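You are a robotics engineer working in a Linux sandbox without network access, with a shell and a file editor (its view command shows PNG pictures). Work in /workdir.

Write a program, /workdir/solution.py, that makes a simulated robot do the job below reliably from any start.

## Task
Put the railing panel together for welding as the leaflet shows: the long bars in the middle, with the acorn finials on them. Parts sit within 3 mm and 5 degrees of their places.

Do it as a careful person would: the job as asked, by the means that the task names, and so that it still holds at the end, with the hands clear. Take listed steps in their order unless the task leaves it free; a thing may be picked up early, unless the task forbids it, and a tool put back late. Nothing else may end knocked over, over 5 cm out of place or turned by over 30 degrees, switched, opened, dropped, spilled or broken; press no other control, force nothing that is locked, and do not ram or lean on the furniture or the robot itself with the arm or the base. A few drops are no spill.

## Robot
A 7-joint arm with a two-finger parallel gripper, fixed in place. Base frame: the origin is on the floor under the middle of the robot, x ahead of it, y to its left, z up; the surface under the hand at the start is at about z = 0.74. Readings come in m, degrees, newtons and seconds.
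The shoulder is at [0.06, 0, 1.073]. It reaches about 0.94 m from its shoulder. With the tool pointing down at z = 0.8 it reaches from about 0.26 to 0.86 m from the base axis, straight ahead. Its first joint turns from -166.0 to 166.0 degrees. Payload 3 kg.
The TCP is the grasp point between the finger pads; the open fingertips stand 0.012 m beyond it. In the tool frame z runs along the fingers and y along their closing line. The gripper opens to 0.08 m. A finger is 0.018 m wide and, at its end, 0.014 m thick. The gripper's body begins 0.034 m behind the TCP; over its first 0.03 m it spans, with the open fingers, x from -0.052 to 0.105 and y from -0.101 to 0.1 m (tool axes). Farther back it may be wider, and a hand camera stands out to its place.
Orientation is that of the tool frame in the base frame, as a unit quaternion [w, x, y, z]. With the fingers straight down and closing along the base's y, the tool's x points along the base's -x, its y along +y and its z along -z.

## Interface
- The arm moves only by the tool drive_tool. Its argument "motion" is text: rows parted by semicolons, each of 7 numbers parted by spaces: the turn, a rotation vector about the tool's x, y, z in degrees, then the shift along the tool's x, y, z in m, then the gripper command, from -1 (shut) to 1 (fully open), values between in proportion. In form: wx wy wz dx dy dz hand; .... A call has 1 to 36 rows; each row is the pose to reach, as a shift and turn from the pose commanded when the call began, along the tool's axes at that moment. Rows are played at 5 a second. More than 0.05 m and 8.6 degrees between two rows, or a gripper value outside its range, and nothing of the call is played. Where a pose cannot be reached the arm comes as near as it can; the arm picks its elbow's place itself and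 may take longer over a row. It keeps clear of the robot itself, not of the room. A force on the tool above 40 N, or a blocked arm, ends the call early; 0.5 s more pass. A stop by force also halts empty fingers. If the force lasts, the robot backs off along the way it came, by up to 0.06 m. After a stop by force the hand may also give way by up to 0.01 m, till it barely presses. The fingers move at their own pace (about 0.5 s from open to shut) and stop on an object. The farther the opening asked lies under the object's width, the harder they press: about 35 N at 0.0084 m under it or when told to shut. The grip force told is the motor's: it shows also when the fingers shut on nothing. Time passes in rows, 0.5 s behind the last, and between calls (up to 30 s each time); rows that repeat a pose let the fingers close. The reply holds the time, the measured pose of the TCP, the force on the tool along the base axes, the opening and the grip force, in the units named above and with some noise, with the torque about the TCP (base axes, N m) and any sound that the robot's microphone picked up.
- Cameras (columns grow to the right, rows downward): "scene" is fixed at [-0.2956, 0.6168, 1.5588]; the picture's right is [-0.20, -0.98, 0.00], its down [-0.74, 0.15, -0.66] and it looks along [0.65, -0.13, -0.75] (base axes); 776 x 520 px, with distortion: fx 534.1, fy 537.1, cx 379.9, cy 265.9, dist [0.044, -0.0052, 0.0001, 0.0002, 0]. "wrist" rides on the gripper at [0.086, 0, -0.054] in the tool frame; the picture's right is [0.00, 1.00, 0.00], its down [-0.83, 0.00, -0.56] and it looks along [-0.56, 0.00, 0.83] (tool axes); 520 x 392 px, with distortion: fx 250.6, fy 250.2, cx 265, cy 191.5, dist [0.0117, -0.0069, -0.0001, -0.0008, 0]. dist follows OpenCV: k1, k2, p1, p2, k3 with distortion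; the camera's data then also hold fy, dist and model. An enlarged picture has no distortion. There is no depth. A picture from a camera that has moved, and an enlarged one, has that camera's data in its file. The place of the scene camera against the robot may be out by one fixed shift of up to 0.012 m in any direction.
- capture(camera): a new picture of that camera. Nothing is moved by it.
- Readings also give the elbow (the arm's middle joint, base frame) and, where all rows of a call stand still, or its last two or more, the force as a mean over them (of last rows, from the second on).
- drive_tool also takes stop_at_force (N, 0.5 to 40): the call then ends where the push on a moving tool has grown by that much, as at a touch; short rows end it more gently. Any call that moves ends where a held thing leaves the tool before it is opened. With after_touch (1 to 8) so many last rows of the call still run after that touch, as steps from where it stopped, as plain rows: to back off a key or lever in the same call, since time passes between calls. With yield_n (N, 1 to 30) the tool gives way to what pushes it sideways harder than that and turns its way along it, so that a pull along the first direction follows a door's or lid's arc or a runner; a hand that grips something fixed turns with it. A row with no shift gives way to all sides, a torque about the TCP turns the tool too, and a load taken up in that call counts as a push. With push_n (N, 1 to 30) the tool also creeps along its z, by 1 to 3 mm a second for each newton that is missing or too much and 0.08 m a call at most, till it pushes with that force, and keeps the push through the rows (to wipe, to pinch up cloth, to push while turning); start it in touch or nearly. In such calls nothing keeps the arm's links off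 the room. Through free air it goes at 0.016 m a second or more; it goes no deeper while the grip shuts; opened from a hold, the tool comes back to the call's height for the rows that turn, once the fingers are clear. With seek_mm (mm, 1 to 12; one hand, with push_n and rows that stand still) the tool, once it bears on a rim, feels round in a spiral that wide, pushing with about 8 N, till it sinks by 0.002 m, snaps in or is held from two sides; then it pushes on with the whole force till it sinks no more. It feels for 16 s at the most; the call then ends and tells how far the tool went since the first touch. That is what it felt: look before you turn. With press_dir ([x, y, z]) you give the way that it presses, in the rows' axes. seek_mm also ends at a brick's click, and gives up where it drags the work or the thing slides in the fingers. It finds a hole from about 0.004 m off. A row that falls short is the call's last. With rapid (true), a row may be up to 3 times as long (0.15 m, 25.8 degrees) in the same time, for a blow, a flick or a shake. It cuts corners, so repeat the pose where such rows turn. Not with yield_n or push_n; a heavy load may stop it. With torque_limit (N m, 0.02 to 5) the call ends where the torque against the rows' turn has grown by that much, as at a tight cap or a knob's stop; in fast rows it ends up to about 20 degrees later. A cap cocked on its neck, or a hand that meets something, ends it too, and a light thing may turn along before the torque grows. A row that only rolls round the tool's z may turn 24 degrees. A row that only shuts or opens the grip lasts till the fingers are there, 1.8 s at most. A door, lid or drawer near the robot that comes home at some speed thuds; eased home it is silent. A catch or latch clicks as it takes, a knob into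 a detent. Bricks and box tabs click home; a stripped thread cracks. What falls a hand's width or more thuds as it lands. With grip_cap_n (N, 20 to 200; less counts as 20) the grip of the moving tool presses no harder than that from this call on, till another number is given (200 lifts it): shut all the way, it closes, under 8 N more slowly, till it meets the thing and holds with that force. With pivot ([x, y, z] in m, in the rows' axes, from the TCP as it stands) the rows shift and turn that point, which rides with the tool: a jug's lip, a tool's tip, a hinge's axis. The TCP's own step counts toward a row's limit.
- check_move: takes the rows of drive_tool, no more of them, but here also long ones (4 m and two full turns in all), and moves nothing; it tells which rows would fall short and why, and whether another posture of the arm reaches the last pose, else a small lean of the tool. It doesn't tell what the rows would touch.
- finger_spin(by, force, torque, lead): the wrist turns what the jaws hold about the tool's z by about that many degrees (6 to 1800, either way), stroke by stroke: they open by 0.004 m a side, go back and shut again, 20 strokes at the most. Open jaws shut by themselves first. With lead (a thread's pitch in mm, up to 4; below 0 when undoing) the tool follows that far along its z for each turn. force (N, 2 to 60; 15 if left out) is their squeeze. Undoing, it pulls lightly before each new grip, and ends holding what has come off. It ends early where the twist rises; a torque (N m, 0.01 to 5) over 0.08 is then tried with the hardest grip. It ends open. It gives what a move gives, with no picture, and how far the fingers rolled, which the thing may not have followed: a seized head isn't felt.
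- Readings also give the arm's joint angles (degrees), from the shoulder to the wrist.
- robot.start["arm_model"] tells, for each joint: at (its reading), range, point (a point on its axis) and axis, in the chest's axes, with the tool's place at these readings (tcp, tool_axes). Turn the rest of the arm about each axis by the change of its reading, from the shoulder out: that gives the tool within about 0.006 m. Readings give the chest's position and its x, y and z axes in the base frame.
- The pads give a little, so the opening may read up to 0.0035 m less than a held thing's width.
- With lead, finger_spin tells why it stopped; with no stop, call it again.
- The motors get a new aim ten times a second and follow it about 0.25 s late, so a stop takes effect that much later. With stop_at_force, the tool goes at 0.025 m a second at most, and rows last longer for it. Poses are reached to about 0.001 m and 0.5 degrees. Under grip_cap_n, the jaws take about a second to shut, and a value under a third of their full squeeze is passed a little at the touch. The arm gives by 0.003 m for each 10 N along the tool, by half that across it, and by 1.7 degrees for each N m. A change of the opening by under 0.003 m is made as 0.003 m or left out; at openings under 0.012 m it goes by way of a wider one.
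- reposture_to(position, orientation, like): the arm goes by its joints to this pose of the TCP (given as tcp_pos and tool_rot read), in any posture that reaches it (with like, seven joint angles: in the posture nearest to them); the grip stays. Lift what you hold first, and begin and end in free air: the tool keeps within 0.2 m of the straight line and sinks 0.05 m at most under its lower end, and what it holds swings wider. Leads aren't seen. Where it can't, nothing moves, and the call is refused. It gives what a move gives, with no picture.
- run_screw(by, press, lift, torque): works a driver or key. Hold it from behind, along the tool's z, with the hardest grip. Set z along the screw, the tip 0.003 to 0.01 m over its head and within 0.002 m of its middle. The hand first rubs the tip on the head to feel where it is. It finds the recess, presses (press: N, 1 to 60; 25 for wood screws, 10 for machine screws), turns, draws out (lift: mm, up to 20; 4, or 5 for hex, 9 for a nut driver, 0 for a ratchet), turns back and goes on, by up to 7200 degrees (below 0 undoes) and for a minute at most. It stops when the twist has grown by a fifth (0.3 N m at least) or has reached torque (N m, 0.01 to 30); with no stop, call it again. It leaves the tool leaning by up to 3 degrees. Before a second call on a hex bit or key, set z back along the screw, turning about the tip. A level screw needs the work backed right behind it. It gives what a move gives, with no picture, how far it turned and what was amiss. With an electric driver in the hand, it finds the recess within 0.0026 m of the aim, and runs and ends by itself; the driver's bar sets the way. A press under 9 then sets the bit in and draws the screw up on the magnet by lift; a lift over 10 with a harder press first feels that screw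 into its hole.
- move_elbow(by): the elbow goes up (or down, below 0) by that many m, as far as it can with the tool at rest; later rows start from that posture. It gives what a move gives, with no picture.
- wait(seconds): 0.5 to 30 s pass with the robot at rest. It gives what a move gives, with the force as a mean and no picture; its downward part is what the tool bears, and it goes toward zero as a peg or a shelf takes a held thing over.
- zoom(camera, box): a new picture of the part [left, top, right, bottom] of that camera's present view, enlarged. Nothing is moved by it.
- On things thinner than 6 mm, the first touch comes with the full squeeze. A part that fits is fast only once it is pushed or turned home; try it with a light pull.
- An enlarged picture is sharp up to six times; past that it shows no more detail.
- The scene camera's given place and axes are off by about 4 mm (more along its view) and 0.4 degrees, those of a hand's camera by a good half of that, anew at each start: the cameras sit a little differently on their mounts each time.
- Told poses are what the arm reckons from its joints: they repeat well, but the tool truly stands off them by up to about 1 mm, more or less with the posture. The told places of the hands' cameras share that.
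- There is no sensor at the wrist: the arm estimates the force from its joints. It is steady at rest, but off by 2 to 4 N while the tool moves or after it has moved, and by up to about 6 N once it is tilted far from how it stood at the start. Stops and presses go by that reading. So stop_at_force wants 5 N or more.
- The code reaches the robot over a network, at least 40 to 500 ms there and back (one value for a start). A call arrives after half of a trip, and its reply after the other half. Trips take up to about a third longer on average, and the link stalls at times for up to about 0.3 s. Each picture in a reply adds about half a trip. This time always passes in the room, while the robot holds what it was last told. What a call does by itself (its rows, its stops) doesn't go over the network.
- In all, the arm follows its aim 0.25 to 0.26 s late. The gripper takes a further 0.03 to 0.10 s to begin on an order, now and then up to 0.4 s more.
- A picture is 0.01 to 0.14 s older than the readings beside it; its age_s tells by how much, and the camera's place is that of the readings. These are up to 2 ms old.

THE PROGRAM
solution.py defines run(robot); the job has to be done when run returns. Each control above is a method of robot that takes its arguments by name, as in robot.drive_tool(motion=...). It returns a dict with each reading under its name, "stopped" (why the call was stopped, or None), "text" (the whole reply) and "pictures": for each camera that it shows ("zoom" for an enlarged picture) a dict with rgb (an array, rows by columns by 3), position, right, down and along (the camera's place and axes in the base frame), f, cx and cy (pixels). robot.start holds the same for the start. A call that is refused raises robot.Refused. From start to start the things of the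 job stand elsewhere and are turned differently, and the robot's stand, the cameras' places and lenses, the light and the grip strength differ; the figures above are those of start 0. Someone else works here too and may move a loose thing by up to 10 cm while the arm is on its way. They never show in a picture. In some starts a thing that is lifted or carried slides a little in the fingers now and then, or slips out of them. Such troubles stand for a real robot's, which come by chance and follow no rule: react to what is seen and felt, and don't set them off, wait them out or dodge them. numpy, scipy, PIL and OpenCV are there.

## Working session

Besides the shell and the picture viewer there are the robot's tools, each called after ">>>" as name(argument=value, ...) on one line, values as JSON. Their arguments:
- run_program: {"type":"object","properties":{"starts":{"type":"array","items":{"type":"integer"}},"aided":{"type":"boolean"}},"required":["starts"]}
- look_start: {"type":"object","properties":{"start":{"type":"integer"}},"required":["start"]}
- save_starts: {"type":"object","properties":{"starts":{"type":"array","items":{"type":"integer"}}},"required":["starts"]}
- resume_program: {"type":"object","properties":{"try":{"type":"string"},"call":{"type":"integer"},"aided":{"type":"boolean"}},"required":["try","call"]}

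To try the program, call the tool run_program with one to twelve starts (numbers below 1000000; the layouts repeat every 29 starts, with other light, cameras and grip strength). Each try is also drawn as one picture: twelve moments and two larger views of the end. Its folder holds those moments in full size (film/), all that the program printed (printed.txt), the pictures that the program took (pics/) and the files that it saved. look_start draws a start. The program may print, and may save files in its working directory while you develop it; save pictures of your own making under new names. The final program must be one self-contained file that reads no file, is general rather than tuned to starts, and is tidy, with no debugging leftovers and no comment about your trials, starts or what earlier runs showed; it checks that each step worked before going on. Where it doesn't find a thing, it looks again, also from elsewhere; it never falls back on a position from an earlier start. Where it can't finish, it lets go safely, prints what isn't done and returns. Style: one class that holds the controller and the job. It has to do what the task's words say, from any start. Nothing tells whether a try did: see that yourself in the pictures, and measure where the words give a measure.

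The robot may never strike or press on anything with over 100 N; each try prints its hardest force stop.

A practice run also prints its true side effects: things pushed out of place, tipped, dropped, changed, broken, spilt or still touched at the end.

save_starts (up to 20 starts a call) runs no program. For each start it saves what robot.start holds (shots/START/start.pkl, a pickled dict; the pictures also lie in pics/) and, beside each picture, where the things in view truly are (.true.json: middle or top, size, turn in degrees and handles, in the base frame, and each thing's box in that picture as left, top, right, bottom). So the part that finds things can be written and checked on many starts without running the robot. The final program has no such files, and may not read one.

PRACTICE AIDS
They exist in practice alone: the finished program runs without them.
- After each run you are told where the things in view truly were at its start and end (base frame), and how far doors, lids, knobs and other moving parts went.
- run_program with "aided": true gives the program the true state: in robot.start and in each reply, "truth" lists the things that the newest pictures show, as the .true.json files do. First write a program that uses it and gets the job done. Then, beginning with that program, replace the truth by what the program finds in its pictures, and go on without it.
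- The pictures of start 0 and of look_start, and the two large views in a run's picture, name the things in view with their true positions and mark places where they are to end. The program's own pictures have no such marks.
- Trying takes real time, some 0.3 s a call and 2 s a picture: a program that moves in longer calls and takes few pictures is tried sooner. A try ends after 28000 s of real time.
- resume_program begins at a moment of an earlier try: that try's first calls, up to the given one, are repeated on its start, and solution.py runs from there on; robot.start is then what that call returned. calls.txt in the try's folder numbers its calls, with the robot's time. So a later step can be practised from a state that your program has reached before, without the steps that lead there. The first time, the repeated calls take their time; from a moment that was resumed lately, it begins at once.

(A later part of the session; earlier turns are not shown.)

```bash
cd /workdir && cat src/main.py
```

```text
class Setback(Exception):
    """A step did not work, and the table has to be looked over before the next attempt."""


class PanelBuilder:
    """Drives the arm and builds the railing panel."""

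    TABLE_HEIGHT = 0.74
    SMALL_PARTS = ("sleeve", "ring", "ball finial", "acorn finial")
    # Where successive attempts at a place aim: mm along and across the panel.
    AIMS = ((0, 0), (0, 0), (0, 1.2), (0, -1.2), (1.2, 0), (-1.2, 0))

    def __init__(self, robot):
        self.robot = robot
        self.read(robot.start)
        self.aim, self.opening = (self.p, self.axes), 0.08
        camera = robot.start["pictures"]["wrist"]
        self.lens = Record(eye=(camera["position"] - self.p) @ self.axes, f=camera["f"], centre=np.array([camera["cx"], camera["cy"]]),
                           axes=self.axes.T @ np.column_stack([camera[name] for name in ("right", "down", "along")]),
                           size=np.array(camera["rgb"].shape[1::-1]))
        self.mount, self.floor = np.zeros(6), self.TABLE_HEIGHT
        self.table = self.base = self.load = None
        self.fixtures, self.loose, self.placed = [], [], []
        self.surveys = self.setbacks = 0
        self.mishap = self.p

    # Moving

    def read(self, reply):
        w, x, y, z = reply["tool_rot"]
        self.p, self.axes = np.array(reply["tcp_pos"]), Rotation.from_quat([x, y, z, w]).as_matrix()
        self.width, self.elbow, self.joints = reply["width"], np.array(reply["elbow"]), reply["joint angles"]

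    def play(self, poses, step=0.04, **options):
        """Goes through poses in steps of at most the given length; false if a force ended that early."""
        rows, (p, axes) = [], self.aim
        for next_p, next_axes in poses:
            rotation = turn_vector(axes.T @ next_axes)
            count = int(max(np.linalg.norm(next_p - p) / step, turn_between(axes, next_axes) / 8.2)) + 1
            rows += [(p + (next_p - p) * t, axes @ turn(rotation * t)) for t in np.arange(1, count + 1) / count]
            p, axes = next_p, next_axes
        while rows:
            p, axes = self.aim
            count = 1
            while count < min(len(rows), 36) and turn_between(axes, rows[count][1]) < 165:
                count += 1
            batch, rows = rows[:count], rows[count:]
            numbers = [[*np.degrees(turn_vector(axes.T @ a)), *((q - p) @ axes), self.opening / 0.04 - 1] for q, a in batch]
            reply = self.robot.drive_tool(motion="; ".join(" ".join(f"{n:.5f}" for n in row) for row in numbers), **options)
            self.read(reply)
            astray = np.linalg.norm(self.p - batch[-1][0]) > 0.012 or turn_between(self.axes, batch[-1][1]) > 4
            self.aim = (self.p, self.axes) if reply["stopped"] or astray else batch[-1]
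            if self.load and (self.width < 0.008 or "left the tool" in str(reply["stopped"])):
                kind, self.load, self.mishap = self.load.kind, None, self.p
                raise Setback(f"the {kind} slipped out of the fingers")
            if reply["stopped"] or astray:
                return False
        return True

    def go(self, *poses, step=0.04):
        """Goes through poses in free air and comes to rest at the last, where the reckoned aim is trued by the readings."""
        if not self.play([*poses, poses[-1]], step):
            raise Setback("the arm was stopped on its way")
        p, axes = self.aim
        self.aim = (p + 0.25 * (self.p - p), turn(0.25 * turn_vector(self.axes @ axes.T)) @ axes)

    def feel(self, p, axes, force):
        """Creeps straight down to a pose from over it; false if it met something before."""
        if self.play([(np.append(p[:2], self.aim[0][2] - 0.001), axes), (p, axes)], 0.005, stop_at_force=force):
            return True
        self.aim = (np.append(p[:2], self.p[2]), axes)
        return False

    def rise(self, height):
        self.go((self.aim[0] + height * UP, self.aim[1]), step=0.012)

    def set_opening(self, opening):
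        self.opening = opening
        self.play([self.aim])

    def safe_height(self, p, axes, points):
        """The least height at which the arm, and what it holds, pass well over everything at a place."""
        margin, widest = 0.02, max(self.width, self.opening)
        frames = [(p, axes, np.vstack([finger_boxes(-2 * margin, widest + 2 * margin, margin) + [[0], [1]] * UP * 0.012, grown(PALM, margin)]))]
        if self.load:
            half = self.load.shape.half
            frames.append((p + axes @ self.load.p, axes @ self.load.axes, grown(np.array([[-half, half]]), margin)))
        over_table = self.floor + 0.035 - min(lowest(*frame) for frame in frames)
        return p[2] + max(over_table, -headroom(frames + arm_frames(p, axes, margin), points))

    def fly(self, p, axes):
        """Rises, swings round the robot over all that is in the way, and ends at a pose or as far above it as is safe."""
        ends = [self.aim, (p, axes)]
        places = np.array([[bearing(q), radius_of(q)] for q, _ in ends])
        attitudes = np.array([attitude(a) for _, a in ends])
        attitudes[:, 0] = places[:, 0] + 225 + wrap(attitudes[:, 0] - places[:, 0] - 225)
        if abs(attitudes[1, 0] - attitudes[0, 0]) > 40:
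            attitudes = np.array([attitudes[0], attitudes[0] * [1, 0, 0], attitudes[1] * [1, 0, 0], attitudes[1]])
        turned = np.append(0, np.cumsum(np.linalg.norm(np.diff(attitudes, axis=0), axis=1) + 1e-3))
        length = np.hypot(np.radians(places[1, 0] - places[0, 0]) * places[:, 1].max(), places[1, 1] - places[0, 1])
        points, route, needs = tops(self.obstacles()), [], []
        for t in np.linspace(0, 1, int(max(length / 0.03, turned[-1] / 7.5)) + 2):
            lean = pointing(*(np.interp(t * turned[-1], turned, column) for column in attitudes.T))
            q = polar(*(places[0] + t * (places[1] - places[0])), self.aim[0][2] + t * (p[2] - self.aim[0][2]))
            if 0 < t < 1:
                q = within_reach(np.append(q[:2], min(self.aim[0][2], p[2])) if self.load else q, lean)
            route.append((q, lean))
            needs.append(max(self.safe_height(q, lean, points), q[2]))
        needs = ndimage.maximum_filter1d(needs, 3)
        heights = np.minimum(np.maximum.accumulate(needs), np.maximum.accumulate(needs[::-1])[::-1])
        self.go(*[(np.append(q[:2], z), lean) for (q, lean), z in zip(route[:1] + route, [heights[0], *heights])])
        if self.elbow[2] < posture(self.p, self.axes).elbow[2] - 0.02:
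            self.read(self.robot.move_elbow(by=0.2))

    def travel(self, p, axes):
        """Flies over a pose whose way down is known to be free, and sinks to it."""
        self.fly(p, axes)
        if self.p[2] > p[2] + 0.003:
            self.go((p, axes), step=0.025)

    def withdraw(self):
        """Goes to a place high over the table."""
        self.fly(polar(bearing(self.p), 0.54, self.floor + 0.34), pointing(bearing(self.p) + 225))

    def unwind(self):
        """Brings the first and third joints back to their middle once they have drifted far against each other."""
        if abs(self.joints[2]) > 55:
            self.withdraw()
            x, y, z, w = Rotation.from_matrix(self.axes).as_quat()
            like = [bearing(self.p), self.joints[1] * np.cos(np.radians(self.joints[2])), 0.0, *self.joints[3:]]
            with contextlib.suppress(self.robot.Refused):
                self.read(self.robot.reposture_to(position=self.p.tolist(), orientation=[w, x, y, z], like=like))
                self.aim = (self.p, self.axes)

    # What is known

    def seat(self, place):
        """The part as it sits at a place in the panel."""
        return thing(place.kind, self.base.p + self.base.axes @ place.centre, self.base.axes @ place.axes)

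    def panel(self):
        return [self.base, *map(self.seat, self.placed)] if self.base else []

    def obstacles(self, without=None):
        return self.fixtures + self.panel() + [part for part in self.loose if part is not without]

    def held(self):
        """A list of the held part, where it is now; empty if there is none."""
        return [moved(self.load, self.p + self.axes @ self.load.p, self.axes @ self.load.axes)] if self.load else []

    def open_places(self):
        """The places that are still to be filled, in the leaflet's order."""
        return [place for place in SLOTS if not any(place is other for other in self.placed)]

    def missing(self, kind):
        """How many parts of a kind are neither in the panel, nor in the hand, nor known to lie about."""
        return sum(place.kind == kind for place in SLOTS) - sum(body.kind == kind for body in self.placed + self.loose + self.held())

    # Seeing

    def look(self, target=None, radius=0.0):
        """A wrist picture: the whole view, or enlarged to a radius around a target."""
        size = self.lens.size
        centre, half = size / 2, size / 2
        if target is not None:
            pixel, depth = project(self.lens, (target - self.p) @ self.axes)
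            half = half * np.clip(radius * self.lens.f / depth / half[1], 1 / 6, 1)
            centre = np.clip(pixel, half, size - half)
        reply = self.robot.zoom(camera="wrist", box=[int(round(n)) for n in (*(centre - half), *(centre + half))])
        return wrist_view(reply["pictures"]["zoom"], self.mount, self.p, self.axes, self.width, self.held())

    def sweep(self):
        """Pictures of the whole table from above, taken from other places each time."""
        radius, offset = ((0.58, 0), (0.66, 11), (0.6, -6), (0.7, 5))[self.surveys % 4]
        self.surveys += 1
        first, views = bearing(self.base.p if self.base else self.p) + offset, []
        for way, rows in ((-1, slice(0, 50)), (1, slice(60, 170))):
            for angle in first + 22 * way * np.arange(way > 0, 6):
                if abs(angle) > 120:
                    break
                self.unwind()
                self.fly(polar(angle, radius, self.floor + 0.33), pointing(angle + 270, 22))
                views.append(self.look())
                if (blueness(views[-1])[rows] > 0.3).mean() < 0.2:
                    break
        return views

    def examine(self, p, radius=0.07, across=None):
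        """Two enlarged pictures of a place from above; from the two sides of a block, if one is given."""
        heading = bearing(p) + 270
        if across:
            heading = bearing(p) + 245 + wrap(heading_of(across.axes[:, 1]) - bearing(p) - 245, 180)
        axes, views = pointing(heading, 22), []
        for ahead, aside in ((0.01, 0.03), (-0.13, -0.03)):
            q = p + ahead * level(heading) + aside * (-1) ** self.surveys * level(heading + 90)
            self.fly(within_reach(polar(bearing(q), max(radius_of(q), 0.36), max(self.floor + 0.22, p[2] + 0.14)), axes), axes)
            views.append(self.look(p, radius))
        return views

    def find_base(self, views):
        """Finds the table, the leaflet and the base."""
        self.table = find_table(views, self.floor)
        self.fixtures = find_leaflet(views, self.table) + [body for body in self.fixtures if body.shape.tone == "wood"]
        if self.base and self.refit_base(best_views(views, self.base.p)):
            return
        found = find_block("base", views, self.table, self.fixtures)
        if not found:
            raise Setback("the base is not to be seen")
        self.base = found[0]

    def refit_base(self, views):
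        """Measures the base again near where it was; false if it is not there."""
        start = moved(self.base, np.append(self.base.p[:2], self.floor))
        base, share = fit(start, views, self.panel()[1:], [(d, 0.001) for d in FLAT] + [(UP, 0.0007)], [(UP, 0.12)], 0.005)
        if share < 0.6:
            base, share = best_of([(base, share + 0.05), settle(start, views, self.panel()[1:], 0.008)])[0]
        if share > 0.5:
            self.base = base
        return share > 0.5

    def calibrate(self):
        """Finds how the wrist camera sits on its mount from pictures of the base in several attitudes."""
        views, middle = [], self.base.p + BASE_TOP * UP
        for heading, pitch in ((270, 30), (330, 0), (255, 0), (180, 0), (105, 0), (105, 30)):
            self.fly(middle + 0.21 * UP, pointing(bearing(middle) + heading, pitch))
            views.append(self.look(middle, 0.12))
        mount, base, share = calibrate(moved(self.base, np.append(self.base.p[:2], self.floor)), views)
        if share < 0.55:
            raise Setback("the base does not look the same from all sides")
        self.mount, self.base, self.floor = mount, base, base.p[2]

    def find_bars(self, rack):
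        """Notes the bars that stand in a rack."""
        others = [part for part in self.loose if not ("bar" in part.kind and part.axes[2, 2] > 0.9 and distance(rack, part.p) < 0.07)]
        self.loose = others + rack_bars(rack, "long bar")
        views = self.examine(rack.p + 0.14 * UP, 0.1, rack)
        self.loose = others
        self.loose += bars_in(rack, views, self.table, self.obstacles())

    def find_lying(self, kind, views):
        """Notes a rail or a bar that lies on the table, flat or propped on something; false if there is none."""
        rest, known = steady_rests(kind, self.floor)[0], self.obstacles()
        body, match, _ = spot_block(rest, views, self.table, known)
        if match < 0.3:
            return False
        close = self.examine(body.p, 0.17) + best_views(views, body.p, 2)
        clear = [telling(view, self.table, known) for view in close]
        part, share = refind(body, close, known, 0.012)
        merit = share + overlap(part, close, self.table, clear)
        if merit < 1.52:
            propped, share = find_propped(moved(body, np.append(body.p[:2], rest.p[2])), close, known, (0, 0.012, 0.025, 0.04, 0.06))
            part, merit = best_of([(part, merit), (propped, share + overlap(propped, close, self.table, clear) - 0.1)])[0]
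        if found := merit + match > 1.6:
            self.loose.append(part)
        return found

    def study(self, p):
        """Looks closely at a place and notes what is there: a part, or else something to keep away from."""
        views = self.examine(p)
        for seed in strange_places(views, self.table, self.obstacles()):
            if np.linalg.norm((seed - p)[:2]) < 0.05 and not taken(seed, self.obstacles()):
                bars = [kind for kind in BARS[:2] if self.missing(kind) > 0]
                part, merit = identify(seed, views, self.table, self.obstacles(), [*self.SMALL_PARTS, *bars])
                if merit > 0.52:
                    self.loose.append(part)
                else:
                    self.fixtures.append(thing("unknown", seed))

    def search_ledges(self, kind):
        """Looks for a small part on top of the panel, the rack and the tray, around where the last part was lost."""
        known = [body for body in self.obstacles() if body.kind != "unknown"]
        seeds = sorted((p for p in ledges(known) if not taken(p, known)), key=lambda p: np.linalg.norm((p - self.mishap)[:2]))[:70]
< truncated lines 275-349 >
...or body in self.panel() + self.held() if np.linalg.norm(body.p - bar.p) > 0.001]
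            tip = slide(tip_of(bar), views, covers, FLAT, 0.004)[0]
            tip, share = fit(tip, views, covers, [(d, 0.003) for d in FLAT] + [(UP, 0.0003)])
            if share > 0.55:
                shifts.append((tip.p - bar.p) * [1, 1, 0])
        if not found and not shifts:
            raise Setback("the base is not where it was")
        seat = self.seat(place)
        return moved(seat, seat.p + np.mean(shifts, axis=0)) if shifts and not (found and place.kind == "ring") else seat

    def misfit(self, place):
        """By how many tolerances pictures show a part off its place, infinite if they don't show it there; and the part."""
        seat = self.seat(place)
        views = self.examine(seat.p, seat.shape.reach + 0.02, self.base)
        covers = [self.base, *(self.seat(other) for other in self.placed if other is not place)]
        turns = [(UP, 5)] if place.kind in ("ring", "rail") else [(d, 1) for d in FLAT]
        guesses = (seat, slide(seat, views, covers, FLAT, 0.008 if place.kind == "ring" else 0.003)[0])
        part, share = best_of(fit(guess, views, covers, [(d, 0.002) for d in FLAT] + [(UP, 0.001)], turns) for guess in guesses)[0]
        return max(np.linalg.norm(part.p - seat.p) / 0.003, turn_between(part.axes, seat.axes) / 5) if share > 0.45 else np.inf, part

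    # Handling

    def pick(self, move):
        """Takes a part, looking at it and at the room around it on the way down."""
        part, (p, axes), others = move.part, move.pick, self.obstacles(without=move.part)
        near = neighbours(part.p, others, 0.15)
        self.opening = gape(move.grip.width)
        just_over = tops([part])[:, 2].max() + 0.007 - lowest(p, axes, finger_boxes(self.opening, self.opening))
        self.travel(p + 0.075 * UP, axes)
        for next_height in (just_over, 0):
            view = self.look()
            seen, share = refind(part, [view], near, 0.012)
            if share < 0.33 or share + overlap(seen, [view], self.table, [telling(view, self.table, others)]) < 1:
                if self.setbacks < 4:
                    raise Setback(f"the {part.kind} is not where it was")
                seen = part
            if self.setbacks < 4 and any(np.linalg.norm((q - p)[:2]) < 0.07 for q in strange_places([view], self.table, others + [seen])):
                raise Setback(f"something new lies next to the {part.kind}")
            change = seen.axes @ part.axes.T
            p, axes, part = np.append((seen.p + change @ (p - part.p))[:2], p[2]), change @ axes, seen
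            if next_height:
                self.go((p + 0.07 * UP, axes), (p + next_height * UP, axes), step=0.02)
        if not self.feel(p, axes, 9):
            if self.p[2] > p[2] + 0.002:
                raise Setback(f"the hand met something on its way to the {part.kind}")
            self.rise(0.001)
        self.set_opening(0.0)
        if abs(self.width + 0.0005 - move.grip.width) > 0.0045:
            raise Setback(f"the fingers did not close on the {part.kind}")
        self.loose = [other for other in self.loose if other is not move.part]
        self.load = moved(part, -move.grip.p @ move.grip.axes, move.grip.axes.T)
        self.rise(0.035)

    def way_down(self, goal):
        """How to let the held part go at a goal, as it sits in the fingers now; None if the hand has no room."""
        grip = hold(-self.load.p @ self.load.axes, self.load.axes.T, self.width + 0.0005, 0)
        return plan_release(goal, grip, tops(neighbours(goal.body.p, self.obstacles(), 0.4)), self.floor, 60, self.axes)[1]

    def way_in(self, place, seat):
        release = self.way_down(Record(body=seat, fall=place.fall, care=place.care))
        if not release:
            raise Setback(f"the hand has no room to set the {place.kind} in")
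        return release

    def beside_panel(self, p, gap):
        """A point to the side of the panel: on the hand's side, unless the table ends there."""
        across = self.base.axes[:, 1] * np.copysign(gap, (self.p - self.base.p) @ self.base.axes[:, 1])
        return max((p + across, p - across), key=lambda q: min(table_inset(self.table, q), 0.03))

    def line_up(self, place):
        """Brings the held part just over the way into its place; returns how to let it go there.

        The place is measured in the same pictures as the part, unless the part would hide it or the camera look level."""
        lift, seat = UP * (place.entry + 0.02), self.seat(place)
        mouth = seat.p + lift - UP * (np.abs(seat.axes[2]) @ seat.shape.half)
        release = self.way_in(place, seat)
        heading, pitch, _ = attitude(release.axes)
        in_sight = place.kind != "rail" and -32 < pitch < 22
        if place.kind == "rail":
            self.fly(within_reach(self.beside_panel(release.p + lift + 0.08 * UP, 0.14), release.axes), release.axes)
            seat = self.locate(place, [self.look()])
        elif np.linalg.norm((release.p - self.p)[:2]) > 0.1:
            self.fly(within_reach(self.beside_panel(release.p + lift, 0.09), release.axes), release.axes)
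        if place.kind != "rail" and not in_sight:
            self.fly(release.p + lift - 0.032 * level(heading), pointing(heading, max(pitch, 15)))
            seat = self.locate(place, [self.look(), self.look(mouth - 0.02 * UP, 0.04)])
        for _ in range(4):
            self.travel(release.p + lift, release.axes)
            views = [self.look()] if place.kind == "rail" else [self.look(), self.look(mouth, 0.04)]
            if not self.measure_load(views):
                raise Setback(f"the {place.kind} sits askew in the fingers")
            if in_sight:
                seat = self.locate(place, views)
            release = self.way_in(place, seat)
            if np.linalg.norm(release.p + lift - self.p) < 0.008 and turn_between(self.axes, release.axes) < 4:
                return release
        raise Setback(f"the {place.kind} does not hold still in the fingers")

    def insert(self, place):
        """Lowers the held part into its place as far as the hand has room, and lets it go."""
        for aim in self.AIMS:
            release = self.line_up(place)
            p, axes = release.p + self.base.axes @ [*aim, 0] / 1000, release.axes
            self.go((p + UP * (place.entry + 0.006), axes))
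            mouth = self.load.p - axes[2] * (np.abs(place.axes[2]) @ self.load.shape.half)
            miss = (self.p - self.aim[0] + (self.axes - self.aim[1]) @ mouth) * [1, 1, 0]
            self.feel(p - miss + UP * (release.rise or -0.002), axes, 9)
            if place.kind == "rail":
                self.measure_load([self.look()])
            if self.p[2] < p[2] + release.rise + 0.005 and (place.kind != "rail" or abs(self.held()[0].axes[2, 0]) < 0.03):
                self.let_go()
                return
            self.rise(0.01)
        raise Setback(f"the {place.kind} does not go in")

    def let_go(self):
        self.load = None
        self.set_opening(gape(self.width))
        self.rise(0.03)

    def set_down(self, goal):
        """Puts the held part down on a free spot of the table; false if the hand can't hold it that way."""
        if not (release := self.way_down(goal)):
            return False
        self.travel(release.p + 0.05 * UP, release.axes)
        view = self.look()
        measured = self.measure_load([view])
        things = [q for q in strange_places([view], self.table, self.obstacles() + self.held()) if distance(goal.body, q) < 0.04]
        if not things:
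            if not (release := self.way_down(goal)):
                return False
            self.travel(release.p + (0.02 if measured else 0.05) * UP, release.axes)
            self.feel(release.p + UP * (release.rise - 0.0005), release.axes, 7)
            if not measured or self.p[2] < release.p[2] + release.rise + 0.006:
                self.let_go()
                self.loose.append(goal.body)
                return True
        self.fixtures += [thing("unknown", q) for q in things or [goal.body.p]]
        raise Setback(f"the spot for the {self.load.kind} is taken")

    def resting_places(self, part, rests=None, fall=0.003):
        """Goals on free spots of the table, away from the panel, where a part can be taken again with ease."""
        points = tops(self.obstacles(without=part))
        spots = [polar(bearing(self.base.p) + a, r, 0) for a in range(-80, 81, 4) for r in np.arange(0.44, 0.7, 0.03)]
        for rest in rests or steady_rests(part.kind, self.floor):
            for heading in (90, 270, 135, 45, 225, 315, 0, 180)[:1 if stands(rest) else 8]:
                rated = []
                for spot in spots:
                    body = moved(rest, rest.p + spot, turn(UP * np.radians(bearing(spot) + heading)) @ rest.axes)
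                    room, ease = comfort(body, points, self.base, self.table)
                    if room > 0.045:
                        rated.append((body, ease - 0.1 * np.linalg.norm(body.p - part.p)))
                if rated:
                    yield Record(body=best_of(rated)[0][0], fall=fall, care=1000)

    def put_aside(self):
        """Empties the hand on a free spot of the table: with the part at rest if that can be, else as it hangs."""
        for part in self.held():
            hanging = moved(part, UP * (self.floor - (part.shape.skin @ part.axes[2]).min()))
            if not any(map(self.set_down, itertools.chain(self.resting_places(part), self.resting_places(part, [hanging], 0.03)))):
                raise Setback(f"there is no spot to put the {part.kind} down")

    def push_clear(self, part):
        """Slides a part that can't be gripped to where it lies more freely; false if there is no way to."""
        if not (push := plan_push(part, self.obstacles(without=part), self.base, self.table)):
            return False
        self.opening = push.opening
        self.travel(push.p + 0.06 * UP, push.axes)
        if self.feel(push.p, push.axes, 9):
            self.play([(push.p + push.shift, push.axes)], 0.005, stop_at_force=14)
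            self.go((self.aim[0] - 0.005 * unit(push.shift), push.axes))
        self.rise(0.05)
        self.set_opening(0.06)
        self.survey()
        return True

    def restage(self, part, good_for=lambda body: True):
        """Moves a part to a spot that serves the purpose better; false if there is no way to."""
        for goal in self.resting_places(part):
            if good_for(goal.body) and (move := plan_move([part], goal, self.obstacles(), self.floor)[1]):
                self.pick(move)
                if not self.set_down(goal):
                    self.put_aside()
                return True
        return False

    def plan_for(self, parts, place, bodies):
        """The best move of one of the parts to a place, with some of the allowed slide kept in hand; and its cost."""
        goal = Record(body=self.seat(place), fall=max(place.fall - 0.004, 0), care=place.care)
        return plan_move(parts, goal, bodies, self.floor)

    def make_room(self):
        """Before the bars go up, moves the parts that they would keep the hand from."""
        for part in [part for part in self.loose if "bar" not in part.kind and distance(self.base, part.p) < 0.16]:
            step = max(k for k, place in enumerate(SLOTS) if place.kind == part.kind)
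            later = [*self.fixtures, self.base, *map(self.seat, SLOTS[:step])]
            nearer = moved(part, part.p + 0.008 * level(heading_of(self.base.p - part.p)))
            if not self.plan_for([nearer], SLOTS[step], later)[1]:
                self.restage(part, lambda body: self.plan_for([body], SLOTS[step], later)[1])

    def prepare(self, place):
        """The move that brings a part to a place; a part that lies badly, or another one in its way, is put aside first."""
        if self.setbacks == 2 and place.kind in self.SMALL_PARTS and not any(part.kind == place.kind for part in self.loose):
            self.search_ledges(place.kind)
        for _ in range(6):
            parts = sorted((part for part in self.loose if part.kind == place.kind), key=lambda part: radius_of(part.p))
            if not parts:
                raise Setback(f"no {place.kind} is to be seen")
            if move := self.plan_for(parts, place, self.obstacles())[1]:
                return move
            if not any(self.restage(part, lambda body: self.plan_for([body], place, self.obstacles(without=part))[1]) for part in parts):
                in_the_way = [other for part in parts for other in neighbours(part.p, self.loose, 0.06) if other.kind != place.kind]
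                if not any(map(self.restage, in_the_way)) and not any(map(self.push_clear, parts)):
                    break
        raise Setback(f"the hand cannot get at the {place.kind}")

    def install(self, place):
        """Brings a part to its place and checks that it sits there; one that sits a little off is set in again."""
        self.unwind()
        if not self.placed:
            self.make_room()
        move = self.prepare(place)
        for _ in range(3):
            self.pick(move)
            self.insert(place)
            self.placed.append(place)
            misfit, part = self.misfit(place)
            if misfit < 1:
                return
            self.placed.pop()
            if misfit == np.inf:
                raise Setback(f"the {place.kind} is not seen at its place")
            if not (move := self.plan_for([part], place, self.obstacles())[1]):
                break
        print(f"The {place.kind} sits a little off its place.")
        self.placed.append(place)

    def clear_hand(self):
        """Gets the hand away from where a step failed, and empties it."""
        if not self.load:
            self.set_opening(max(self.opening, gape(self.width), 0.04))
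        self.rise(0.03)
        self.put_aside()

    def attempt(self, *steps):
        """Takes steps in turn; false if one of them met a setback."""
        try:
            for step in steps:
                step()
        except (Setback, self.robot.Refused) as setback:
            print(f"Setback: {setback}.")
            self.setbacks += 1
            return False
        return True

    def assemble(self):
        while places := self.open_places():
            self.install(places[0])
            self.setbacks = 0

    def build(self):
        """Does the job, starting over with a fresh look after each setback, and leaves the hand empty and clear."""
        done = self.attempt(self.survey, self.assemble)
        while not done and self.setbacks < 8:
            done = self.attempt(self.clear_hand, self.survey, self.assemble)
        any(self.attempt(self.clear_hand, self.withdraw) for _ in range(3))
        if places := self.open_places():
            print("Not done:", ", ".join(place.kind for place in places))
```

```bash
cd /workdir && sed -n 268,352p src/main.py
```

```text
                else:
                    self.fixtures.append(thing("unknown", seed))

    def search_ledges(self, kind):
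        """Looks for a small part on top of the panel, the rack and the tray, around where the last part was lost."""
        known = [body for body in self.obstacles() if body.kind != "unknown"]
        seeds = sorted((p for p in ledges(known) if not taken(p, known)), key=lambda p: np.linalg.norm((p - self.mishap)[:2]))[:70]
        while seeds:
            middle, views = seeds[0], self.examine(seeds[0])
            part, merit = best_of(identify(p, views, self.table, known, [kind]) for p in seeds if np.linalg.norm(p - middle) < 0.05)[0]
            if merit > 0.58:
                self.fixtures = [body for body in self.fixtures if body.kind != "unknown" or distance(body, part.p) > 0.05]
                self.loose.append(part)
                return
            seeds = [p for p in seeds if np.linalg.norm(p - middle) >= 0.05]

    def find_large_things(self, views):
        """Notes the tray, the rack, the bars and the rails, and keeps the parts that have stayed where they were."""
        before, self.loose = self.loose, []
        for kind in ("tray", "rack"):
            others = [body for body in self.fixtures if body.kind != kind]
            if found := find_block(kind, views, self.table, others + self.panel()):
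                self.fixtures = others + found
        self.loose = [part for part in before if still_there(part, views, self.table, self.obstacles() + before)]
        for rack in [body for body in self.fixtures if body.kind == "rack"]:
            if self.missing("long bar") or self.missing("short bar"):
                self.find_bars(rack)
        for kind in ("rail", "long bar", "short bar"):
            while self.missing(kind) > 0 and self.find_lying(kind, views):
                pass

    def check_panel(self):
        """Looks whether the part that was under way has got to its place, and whether the rings and finials are still at theirs."""
        for place in self.open_places()[:1]:
            if self.missing(place.kind) > 0 and self.misfit(place)[0] < 3:
                self.placed.append(place)
        for place in [place for place in self.placed if self.missing(place.kind) < 0]:
            if self.misfit(place)[0] > 3:
                self.placed = [other for other in self.placed if other is not place]

    def survey(self):
        """Looks over the whole table and notes where everything is."""
        views = self.sweep()
        self.find_base(views)
        if not self.mount.any():
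            self.calibrate()
            for view in views:
                mount_view(view, self.mount)
                view.fields.pop("table")
            self.find_base(views)
        earlier = [part.p for part in self.loose if part.kind in self.SMALL_PARTS]
        self.find_large_things(views)
        places = strange_places(views, self.table, self.obstacles())[:20] + earlier
        while places := [p for p in places if not taken(p, self.obstacles())]:
            places.sort(key=lambda p: np.linalg.norm(p - self.p))
            self.study(places.pop(0))
        self.check_panel()

    def measure_load(self, views):
        """Measures how the held part sits in the fingers; false if it cannot be made out."""
        views = [Record(**{**vars(view), "usable": view.frame}) for view in views]
        x, y, z = self.axes.T
        covers, (part,) = [views[0].hand, *self.panel()], self.held()
        best = (None, 0.0)
        for angles, enough in (((0,), 0.75), ((-2, 2, -5, 5), 0.55), ((-9, 9, -14, 14, -20, 20, -30, 30), 0.0)):
            for swivel in (turn(y * np.radians(angle)) for angle in angles):
                guess = slide(moved(part, self.p + swivel @ (part.p - self.p), swivel @ part.axes), views, covers, [x, z], 0.008)[0]
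                fitted = fit(guess, views, covers, [(x, 0.002), (z, 0.002), (y, 0.001)], [(y, 3), (x, 1), (z, 0.3)], 0.002)
                best = max(best, fitted, key=lambda pair: pair[1])
            if best[1] > enough:
                break
        part, share = best
        if share > 0.4:
            self.load = moved(part, (part.p - self.p) @ self.axes, self.axes.T @ part.axes)
        return share > 0.4

    def locate(self, place, views):
        """Where pictures show a place, going by the base and by the tips of the bars that guide the part."""
        found, shifts = self.refit_base(views), []
        for k in place.guides:
            bar = thing(BARS[k], self.base.p + self.base.axes @ [HOLES[k], 0, (BAR_FOOT + BAR_TOPS[k]) / 2])
            covers = [body for body in self.panel() + self.held() if np.linalg.norm(body.p - bar.p) > 0.001]
            tip = slide(tip_of(bar), views, covers, FLAT, 0.004)[0]
            tip, share = fit(tip, views, covers, [(d, 0.003) for d in FLAT] + [(UP, 0.0003)])
            if share > 0.55:
```

```bash
cd /workdir && cat src/geo.py src/shapes.py src/body.py
```

```text
import contextlib
import itertools
from types import SimpleNamespace as Record

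import cv2
import numpy as np
from scipy import ndimage
from scipy.optimize import least_squares
from scipy.spatial.transform import Rotation

UP = np.array([0.0, 0.0, 1.0])
SHOULDER = np.array([0.06, 0.0, 1.073])
UPPER_ARM, FOREARM, WRIST_OFFSET, WRIST_TO_TCP = 0.3266, 0.3928, 0.088, 0.207


def unit(v):
    return v / np.maximum(np.linalg.norm(v, axis=-1, keepdims=True), 1e-12)


def turn(vector):
    """Rotation matrix of a rotation vector in radians."""
    return cv2.Rodrigues(np.asarray(vector, float))[0]


def turn_vector(matrix):
    return Rotation.from_matrix(matrix).as_rotvec()


def level(heading):
    """Level unit vector at a heading in degrees."""
    return np.array([np.cos(np.radians(heading)), np.sin(np.radians(heading)), 0.0])


def heading_of(v):
    return float(np.degrees(np.arctan2(v[1], v[0])))


def angle_between(a, b):
    return float(np.degrees(np.arccos(np.clip(a @ b, -1, 1))))


def turn_between(a, b):
    """Degrees of turn between two sets of axes."""
    return float(np.degrees(np.arccos(np.clip((np.sum(a * b) - 1) / 2, -1, 1))))


def wrap(angle, period=360.0):
    return (angle + period / 2) % period - period / 2


def pointing(heading, pitch=0.0, roll=0.0):
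    """Tool axes with the camera side toward `heading`; a positive pitch swings the fingertips that way."""
    x = level(heading)
    straight = np.column_stack([x, np.cross(-UP, x), -UP])
    return straight @ turn([np.radians(roll), 0, 0]) @ turn([0, np.radians(pitch), 0])


def bearing(p):
    return heading_of(p - SHOULDER)


def attitude(axes):
    """Heading, pitch and roll of tool axes, as `pointing` takes them."""
    heading, roll = heading_of(axes[:, 1]) + 90, -np.degrees(np.arcsin(axes[2, 1]))
    x, _, z = pointing(heading, 0, roll).T
    return np.array([heading, np.degrees(np.arctan2(axes[:, 2] @ x, axes[:, 2] @ z)), roll])


def posture(p, axes):
    """How the arm stands, with its elbow up, at a tool pose."""
    z = axes[:, 2]
    back = p - WRIST_TO_TCP * z
    forearm = level(bearing(back)) - 0.3 * UP
    for _ in range(4):
        offset = unit(forearm - (forearm @ z) * z)
        wrist = back - WRIST_OFFSET * offset
        stretch = np.linalg.norm(wrist - SHOULDER)
        out = (wrist - SHOULDER) / stretch
        over = unit(UP - out[2] * out)
        span = min(stretch, UPPER_ARM + FOREARM)
        along = (UPPER_ARM ** 2 - FOREARM ** 2 + span ** 2) / (2 * span)
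        elbow = SHOULDER + along * out + np.sqrt(max(UPPER_ARM ** 2 - along ** 2, 0.0)) * over
        link = unit(wrist - elbow)
        forearm = 0.978 * link - 0.21 * unit(UP - link[2] * link)
    left = unit(np.cross(forearm, z) * np.sign(forearm @ offset))
    return Record(elbow=elbow, wrist=wrist, stretch=stretch, forearm=forearm, offset=offset, left=left,
                  twist=angle_between(left, level(bearing(wrist) + 90)), bend=angle_between(forearm, z),
                  spin=wrap(np.degrees(np.arctan2(offset @ axes[:, 1], -offset @ axes[:, 0])) + 45))


def radius_of(p):
    """Level distance from the axis about which the arm swings."""
    return float(np.hypot(*(p - SHOULDER)[:2]))


def polar(heading, radius, z):
    return np.append((SHOULDER + radius * level(heading))[:2], z)


def within_reach(p, axes):
    """A place, drawn toward the robot as far as the arm needs to hold the tool there."""
    while posture(p, axes).stretch > 0.7 and radius_of(p) > 0.3:
        p = p - 0.005 * level(bearing(p))
    return p
def box(low, high, rounding=0.0, bore=0.0):
    """A box. Its edges along x may be rounded, and it may be drilled for the bars."""
    low, high = np.array(low, float), np.array(high, float)
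    return Record(round=False, centre=(low + high) / 2, half=(high - low) / 2, rounding=rounding, bore=bore)


def circle_edges(centre, radius, below, above, sharp, count=48):
    """Edges round a level circle between two faces, each given by its (outward, upward) normal."""
    out = np.array([level(a) for a in (np.arange(count) + 0.5) * 360 / count])
    faces = [n[0] * out + n[1] * UP for n in (below, above)]
    return np.column_stack([centre + radius * out, np.cross(UP, out), *faces, np.full(count, sharp)])


def line_edges(a, b, one, other, sharp, step=0.004):
    """Edges along a straight line between two faces."""
    a, b = np.array(a, float), np.array(b, float)
    count = max(1, round(np.linalg.norm(b - a) / step))
    points = a + np.outer((np.arange(count) + 0.5) / count, b - a)
    return np.column_stack([points, np.tile([*unit(b - a), *one, *other, sharp], (count, 1))])


def turned_shape(profile, tone, bore=0.0, socket=0.0, step=0.002):
    """A body of revolution about z from its outer (radius, height) profile in mm, centred on its middle."""
    profile = np.array(profile, float) / 1000
    profile[:, 1] -= profile[-1, 1] / 2
    run = unit(np.diff(profile, axis=0))
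    normals = [(0, -1), *np.column_stack([run[:, 1], -run[:, 0]]), (0, 1)]
    edges = []
    for (r, z), below, above in zip(profile, normals, normals[1:]):
        edges.append(circle_edges(z * UP, r, below, above, np.dot(below, above) < 0.85))
    for (r0, z0), (r1, z1), n in zip(profile, profile[1:], normals[1:]):
        for a in np.arange(0, 360, 7.5):
            faces = [n[0] * level(a + side) + n[1] * UP for side in (-3.75, 3.75)]
            edges.append(line_edges(r0 * level(a) + z0 * UP, r1 * level(a) + z1 * UP, *faces, False, step))
    half = profile[-1, 1]
    if bore or socket:
        edges.append(circle_edges(-half * UP, bore or socket, (0, -1), (-1, 0), True))
    if bore:
        edges.append(circle_edges(half * UP, bore, (0, 1), (-1, 0), True))
    solid = Record(round=True, radii=profile[:, 0], heights=profile[:, 1], bore=bore)
    size, edges = np.array([profile[:, 0].max(), profile[:, 0].max(), half]), np.vstack(edges)
    return Record(solids=[solid], edges=edges, skin=edges[::2, :3], tone=tone, half=size, reach=np.linalg.norm(size[1:]))


def box_edges(solid):
    edges, rounding = [], solid.rounding
    for axis in range(3):
        along, one, other = np.roll(np.eye(3), -axis, axis=0)
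        for a, b in itertools.product((one, -one), (other, -other)):
            middle, span = solid.centre + (a + b) * solid.half, along * solid.half
            if axis or not rounding:
                edges.append(line_edges(middle - span, middle + span, a, b, True))
                continue
            fan = [a * np.cos(t) + b * np.sin(t) for t in np.linspace(0, np.pi / 2, 7)]
            for n0, n1 in zip(fan, fan[1:]):
                point = middle + rounding * (unit(n0 + n1) - a - b)
                edges.append(line_edges(point - span, point + span, n0, n1, False))
    return edges


def block_shape(boxes, tone):
    """A body of boxes, the first of which may be a drilled tube."""
    tube, edges = boxes[0], [edge for solid in boxes for edge in box_edges(solid)]
    for x in HOLES if tube.bore else ():
        for side in (-1, 1):
            edges.append(circle_edges(tube.centre + [x, 0, side * tube.half[2]], tube.bore, (0, side), (0, side), True))
    skin = [solid.centre + solid.half * np.array(list(itertools.product(*(np.linspace(-1, 1, int(h / 0.004) + 2) for h in solid.half))))
            for solid in boxes]
    size = np.max([np.abs(solid.centre) + solid.half for solid in boxes], axis=0)
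    return Record(solids=boxes, edges=np.vstack(edges), skin=np.vstack(skin), tone=tone, half=size, reach=np.linalg.norm(size))


def bar_shape(length):
    return turned_shape([(6.3, 0), (8, 2), (8, length - 2), (6.3, length)], "steel", bore=0.006, step=0.004)


PITCH = 0.066
HOLES = PITCH * np.array([-1.5, -0.5, 0.5, 1.5])
RACK_HOLES = 0.05 * np.array([-1.5, -0.5, 0.5, 1.5])
SOCKET = [(12, 0), (12, 16.5), (7, 21)]
BALL = [(14 * np.sin(a), 33 - 14 * np.cos(a)) for a in np.radians(np.linspace(32, 177, 16))]
ACORN = [(11, 22.5), (13, 25), (13.5, 28.5), (12.9, 33), (11.2, 38), (8.7, 42), (5.2, 46), (1.9, 49)]
SHAPES = {
    "long bar": bar_shape(180),
    "short bar": bar_shape(152),
    "sleeve": turned_shape([(11.7, 0), (12.5, 0.8), (12.5, 24.2), (11.7, 25)], "steel", bore=0.0086),
    "ring": turned_shape([(24, 0), (24, 20)], "black", bore=0.0215),
    "ball finial": turned_shape(SOCKET + BALL, "black", socket=0.0086),
    "acorn finial": turned_shape(SOCKET + ACORN, "brass", socket=0.0086),
    "rail": block_shape([box([-0.125, -0.015, -0.0075], [0.125, 0.015, 0.0075], 0.002, 0.0085)], "steel"),
    "base": block_shape([box([-0.14, -0.02, 0.006], [0.14, 0.02, 0.036], 0.003, 0.008), box([-0.14, -0.06, 0], [-0.1, 0.06, 0.006]),
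                         box([0.1, -0.06, 0], [0.14, 0.06, 0.006])], "steel"),
    "rack": block_shape([box([-0.1, -0.023, 0], [0.1, 0.023, 0.03])], "wood"),
    "tray": block_shape([box([-0.11, -0.035, 0], [0.11, 0.035, 0.004]), box([-0.11, -0.027, 0.004], [0.11, -0.017, 0.014]),
                         box([-0.11, 0.017, 0.004], [0.11, 0.027, 0.014])], "wood"),
    "unknown": turned_shape([(20, 0), (20, 60)], "any"),
    "leaflet": block_shape([box([-0.21, 0, 0], [0.21, 0.003, 0.297])], "paper"),
}


def thing(kind, p, axes=np.eye(3), shape=None):
    return Record(kind=kind, shape=shape or SHAPES[kind], p=np.array(p, float), axes=np.array(axes, float))


def moved(body, p, axes=None):
    return thing(body.kind, p, body.axes if axes is None else axes, body.shape)


def distance(body, points, hollow=False):
    """Signed distance of points from a body; never more than the true one."""
    local = (points - body.p) @ body.axes
    gaps = []
    for solid in body.shape.solids:
        if solid.round:
            r, z = np.hypot(local[..., 0], local[..., 1]), local[..., 2]
            side, end = r - np.interp(z, solid.heights, solid.radii), np.abs(z) - solid.heights[-1]
            if hollow and solid.bore:
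                side = np.maximum(side, solid.bore - r)
            over = np.stack([side, end], axis=-1)
        else:
            over = np.abs(local - solid.centre) - solid.half
            corner = over[..., 1:] + solid.rounding
            side = np.linalg.norm(np.maximum(corner, 0), axis=-1) + np.minimum(corner.max(axis=-1), 0) - solid.rounding
            if hollow and solid.bore:
                side = np.maximum(side, solid.bore - np.hypot(np.abs(local[..., :1] - HOLES).min(axis=-1), local[..., 1]))
            over = np.stack([side, over[..., 0]], axis=-1)
        gaps.append(np.linalg.norm(np.maximum(over, 0), axis=-1) + np.minimum(over.max(axis=-1), 0))
    return np.min(gaps, axis=0)


def loose_shape(boxes):
    size = np.max([np.abs(solid.centre) + solid.half for solid in boxes], axis=0)
    return Record(solids=boxes, half=size, reach=np.linalg.norm(size))


def tops(bodies):
    """Points on the bodies' upper sides: the highest in each 2 mm square."""
    points = np.vstack([np.zeros((0, 3))] + [body.p + body.shape.skin @ body.axes.T for body in bodies])
    points = points[np.argsort(-points[:, 2])]
    return points[np.unique(np.round(points[:, :2] / 0.002) @ [1, 10000], return_index=True)[1]]


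def spans(*rows):
    """Boxes as (box, low or high, axis) in m, from rows of x, y and z ranges in mm."""
    return np.array(rows, float).reshape(-1, 3, 2).transpose(0, 2, 1) / 1000


FINGER = spans((-9, 9, 0, 14, -9, 12), (-9.5, 9.5, 6, 23, -20, -7), (-10.5, 10.5, 12, 29, -36, -17))
PALM = spans((-20, 20, -101, 101, -52, -34), (-24, 24, -102, 102, -75, -52), (-32, 32, -104, 104, -125, -75),
             (-52, -28, -17, 17, -86, -44.5), (68, 105, -15, 15, -80, -47), (80, 98, -15, 15, -47, -38),
             (30, 75, -6, 6, -110, -72), (-46, 46, -90, 46, -160, -105))
WRIST = spans((-50, 135, -50, 56, -82, 52))
LOWER_ARM = spans((-55, 55, 30, 130, -170, 52), (-58, 58, -58, 100, -400, -170))
CORNERS = np.array(list(itertools.product((0, 1), repeat=3)))


def finger_boxes(narrowest, widest, margin=0.0):
    """The room, in tool axes, that the fingers take between two openings, with a margin on all but their inner faces."""
    right = FINGER + [[-margin, narrowest / 2, -margin], [margin, widest / 2 + margin, min(margin, 0.004)]]
    left = right.copy()
    left[:, :, 1] = -right[:, ::-1, 1]
    return np.vstack([left, right])


def grown(boxes, margin):
    return boxes + [[-margin], [margin]]


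def arm_frames(p, axes, margin):
    """The wrist and the forearm as (origin, axes, boxes)."""
    arm = posture(p, axes)
    return [(arm.wrist, np.column_stack([arm.offset, arm.left, axes[:, 2]]), grown(WRIST, margin)),
            (arm.wrist, np.column_stack([np.cross(arm.left, arm.forearm), arm.left, arm.forearm]), grown(LOWER_ARM, margin))]


def headroom(frames, points):
    """How far boxes, given as (origin, axes, boxes), can sink till they meet one of the points; below 0 if they must rise."""
    room = np.inf
    for origin, axes, boxes in frames:
        corners = origin + boxes[:, CORNERS, range(3)].reshape(-1, 3) @ axes.T
        under = points[((points > corners.min(axis=0)) & (points < corners.max(axis=0)))[:, :2].all(axis=1)]
        rise = np.where(np.abs(axes[2]) < 1e-9, 1e-9, axes[2])
        faces, local = np.sort(boxes / rise, axis=1)[..., None], (axes / rise).T @ (under - origin).T
        enter, leave = (faces[:, 0] - local).max(axis=1), (faces[:, 1] - local).min(axis=1)
        room = min(room, enter[enter <= leave].min(initial=np.inf))
    return room


def lowest(p, axes, boxes):
    return p[2] + (boxes[:, CORNERS, range(3)] @ axes[2]).min()
```

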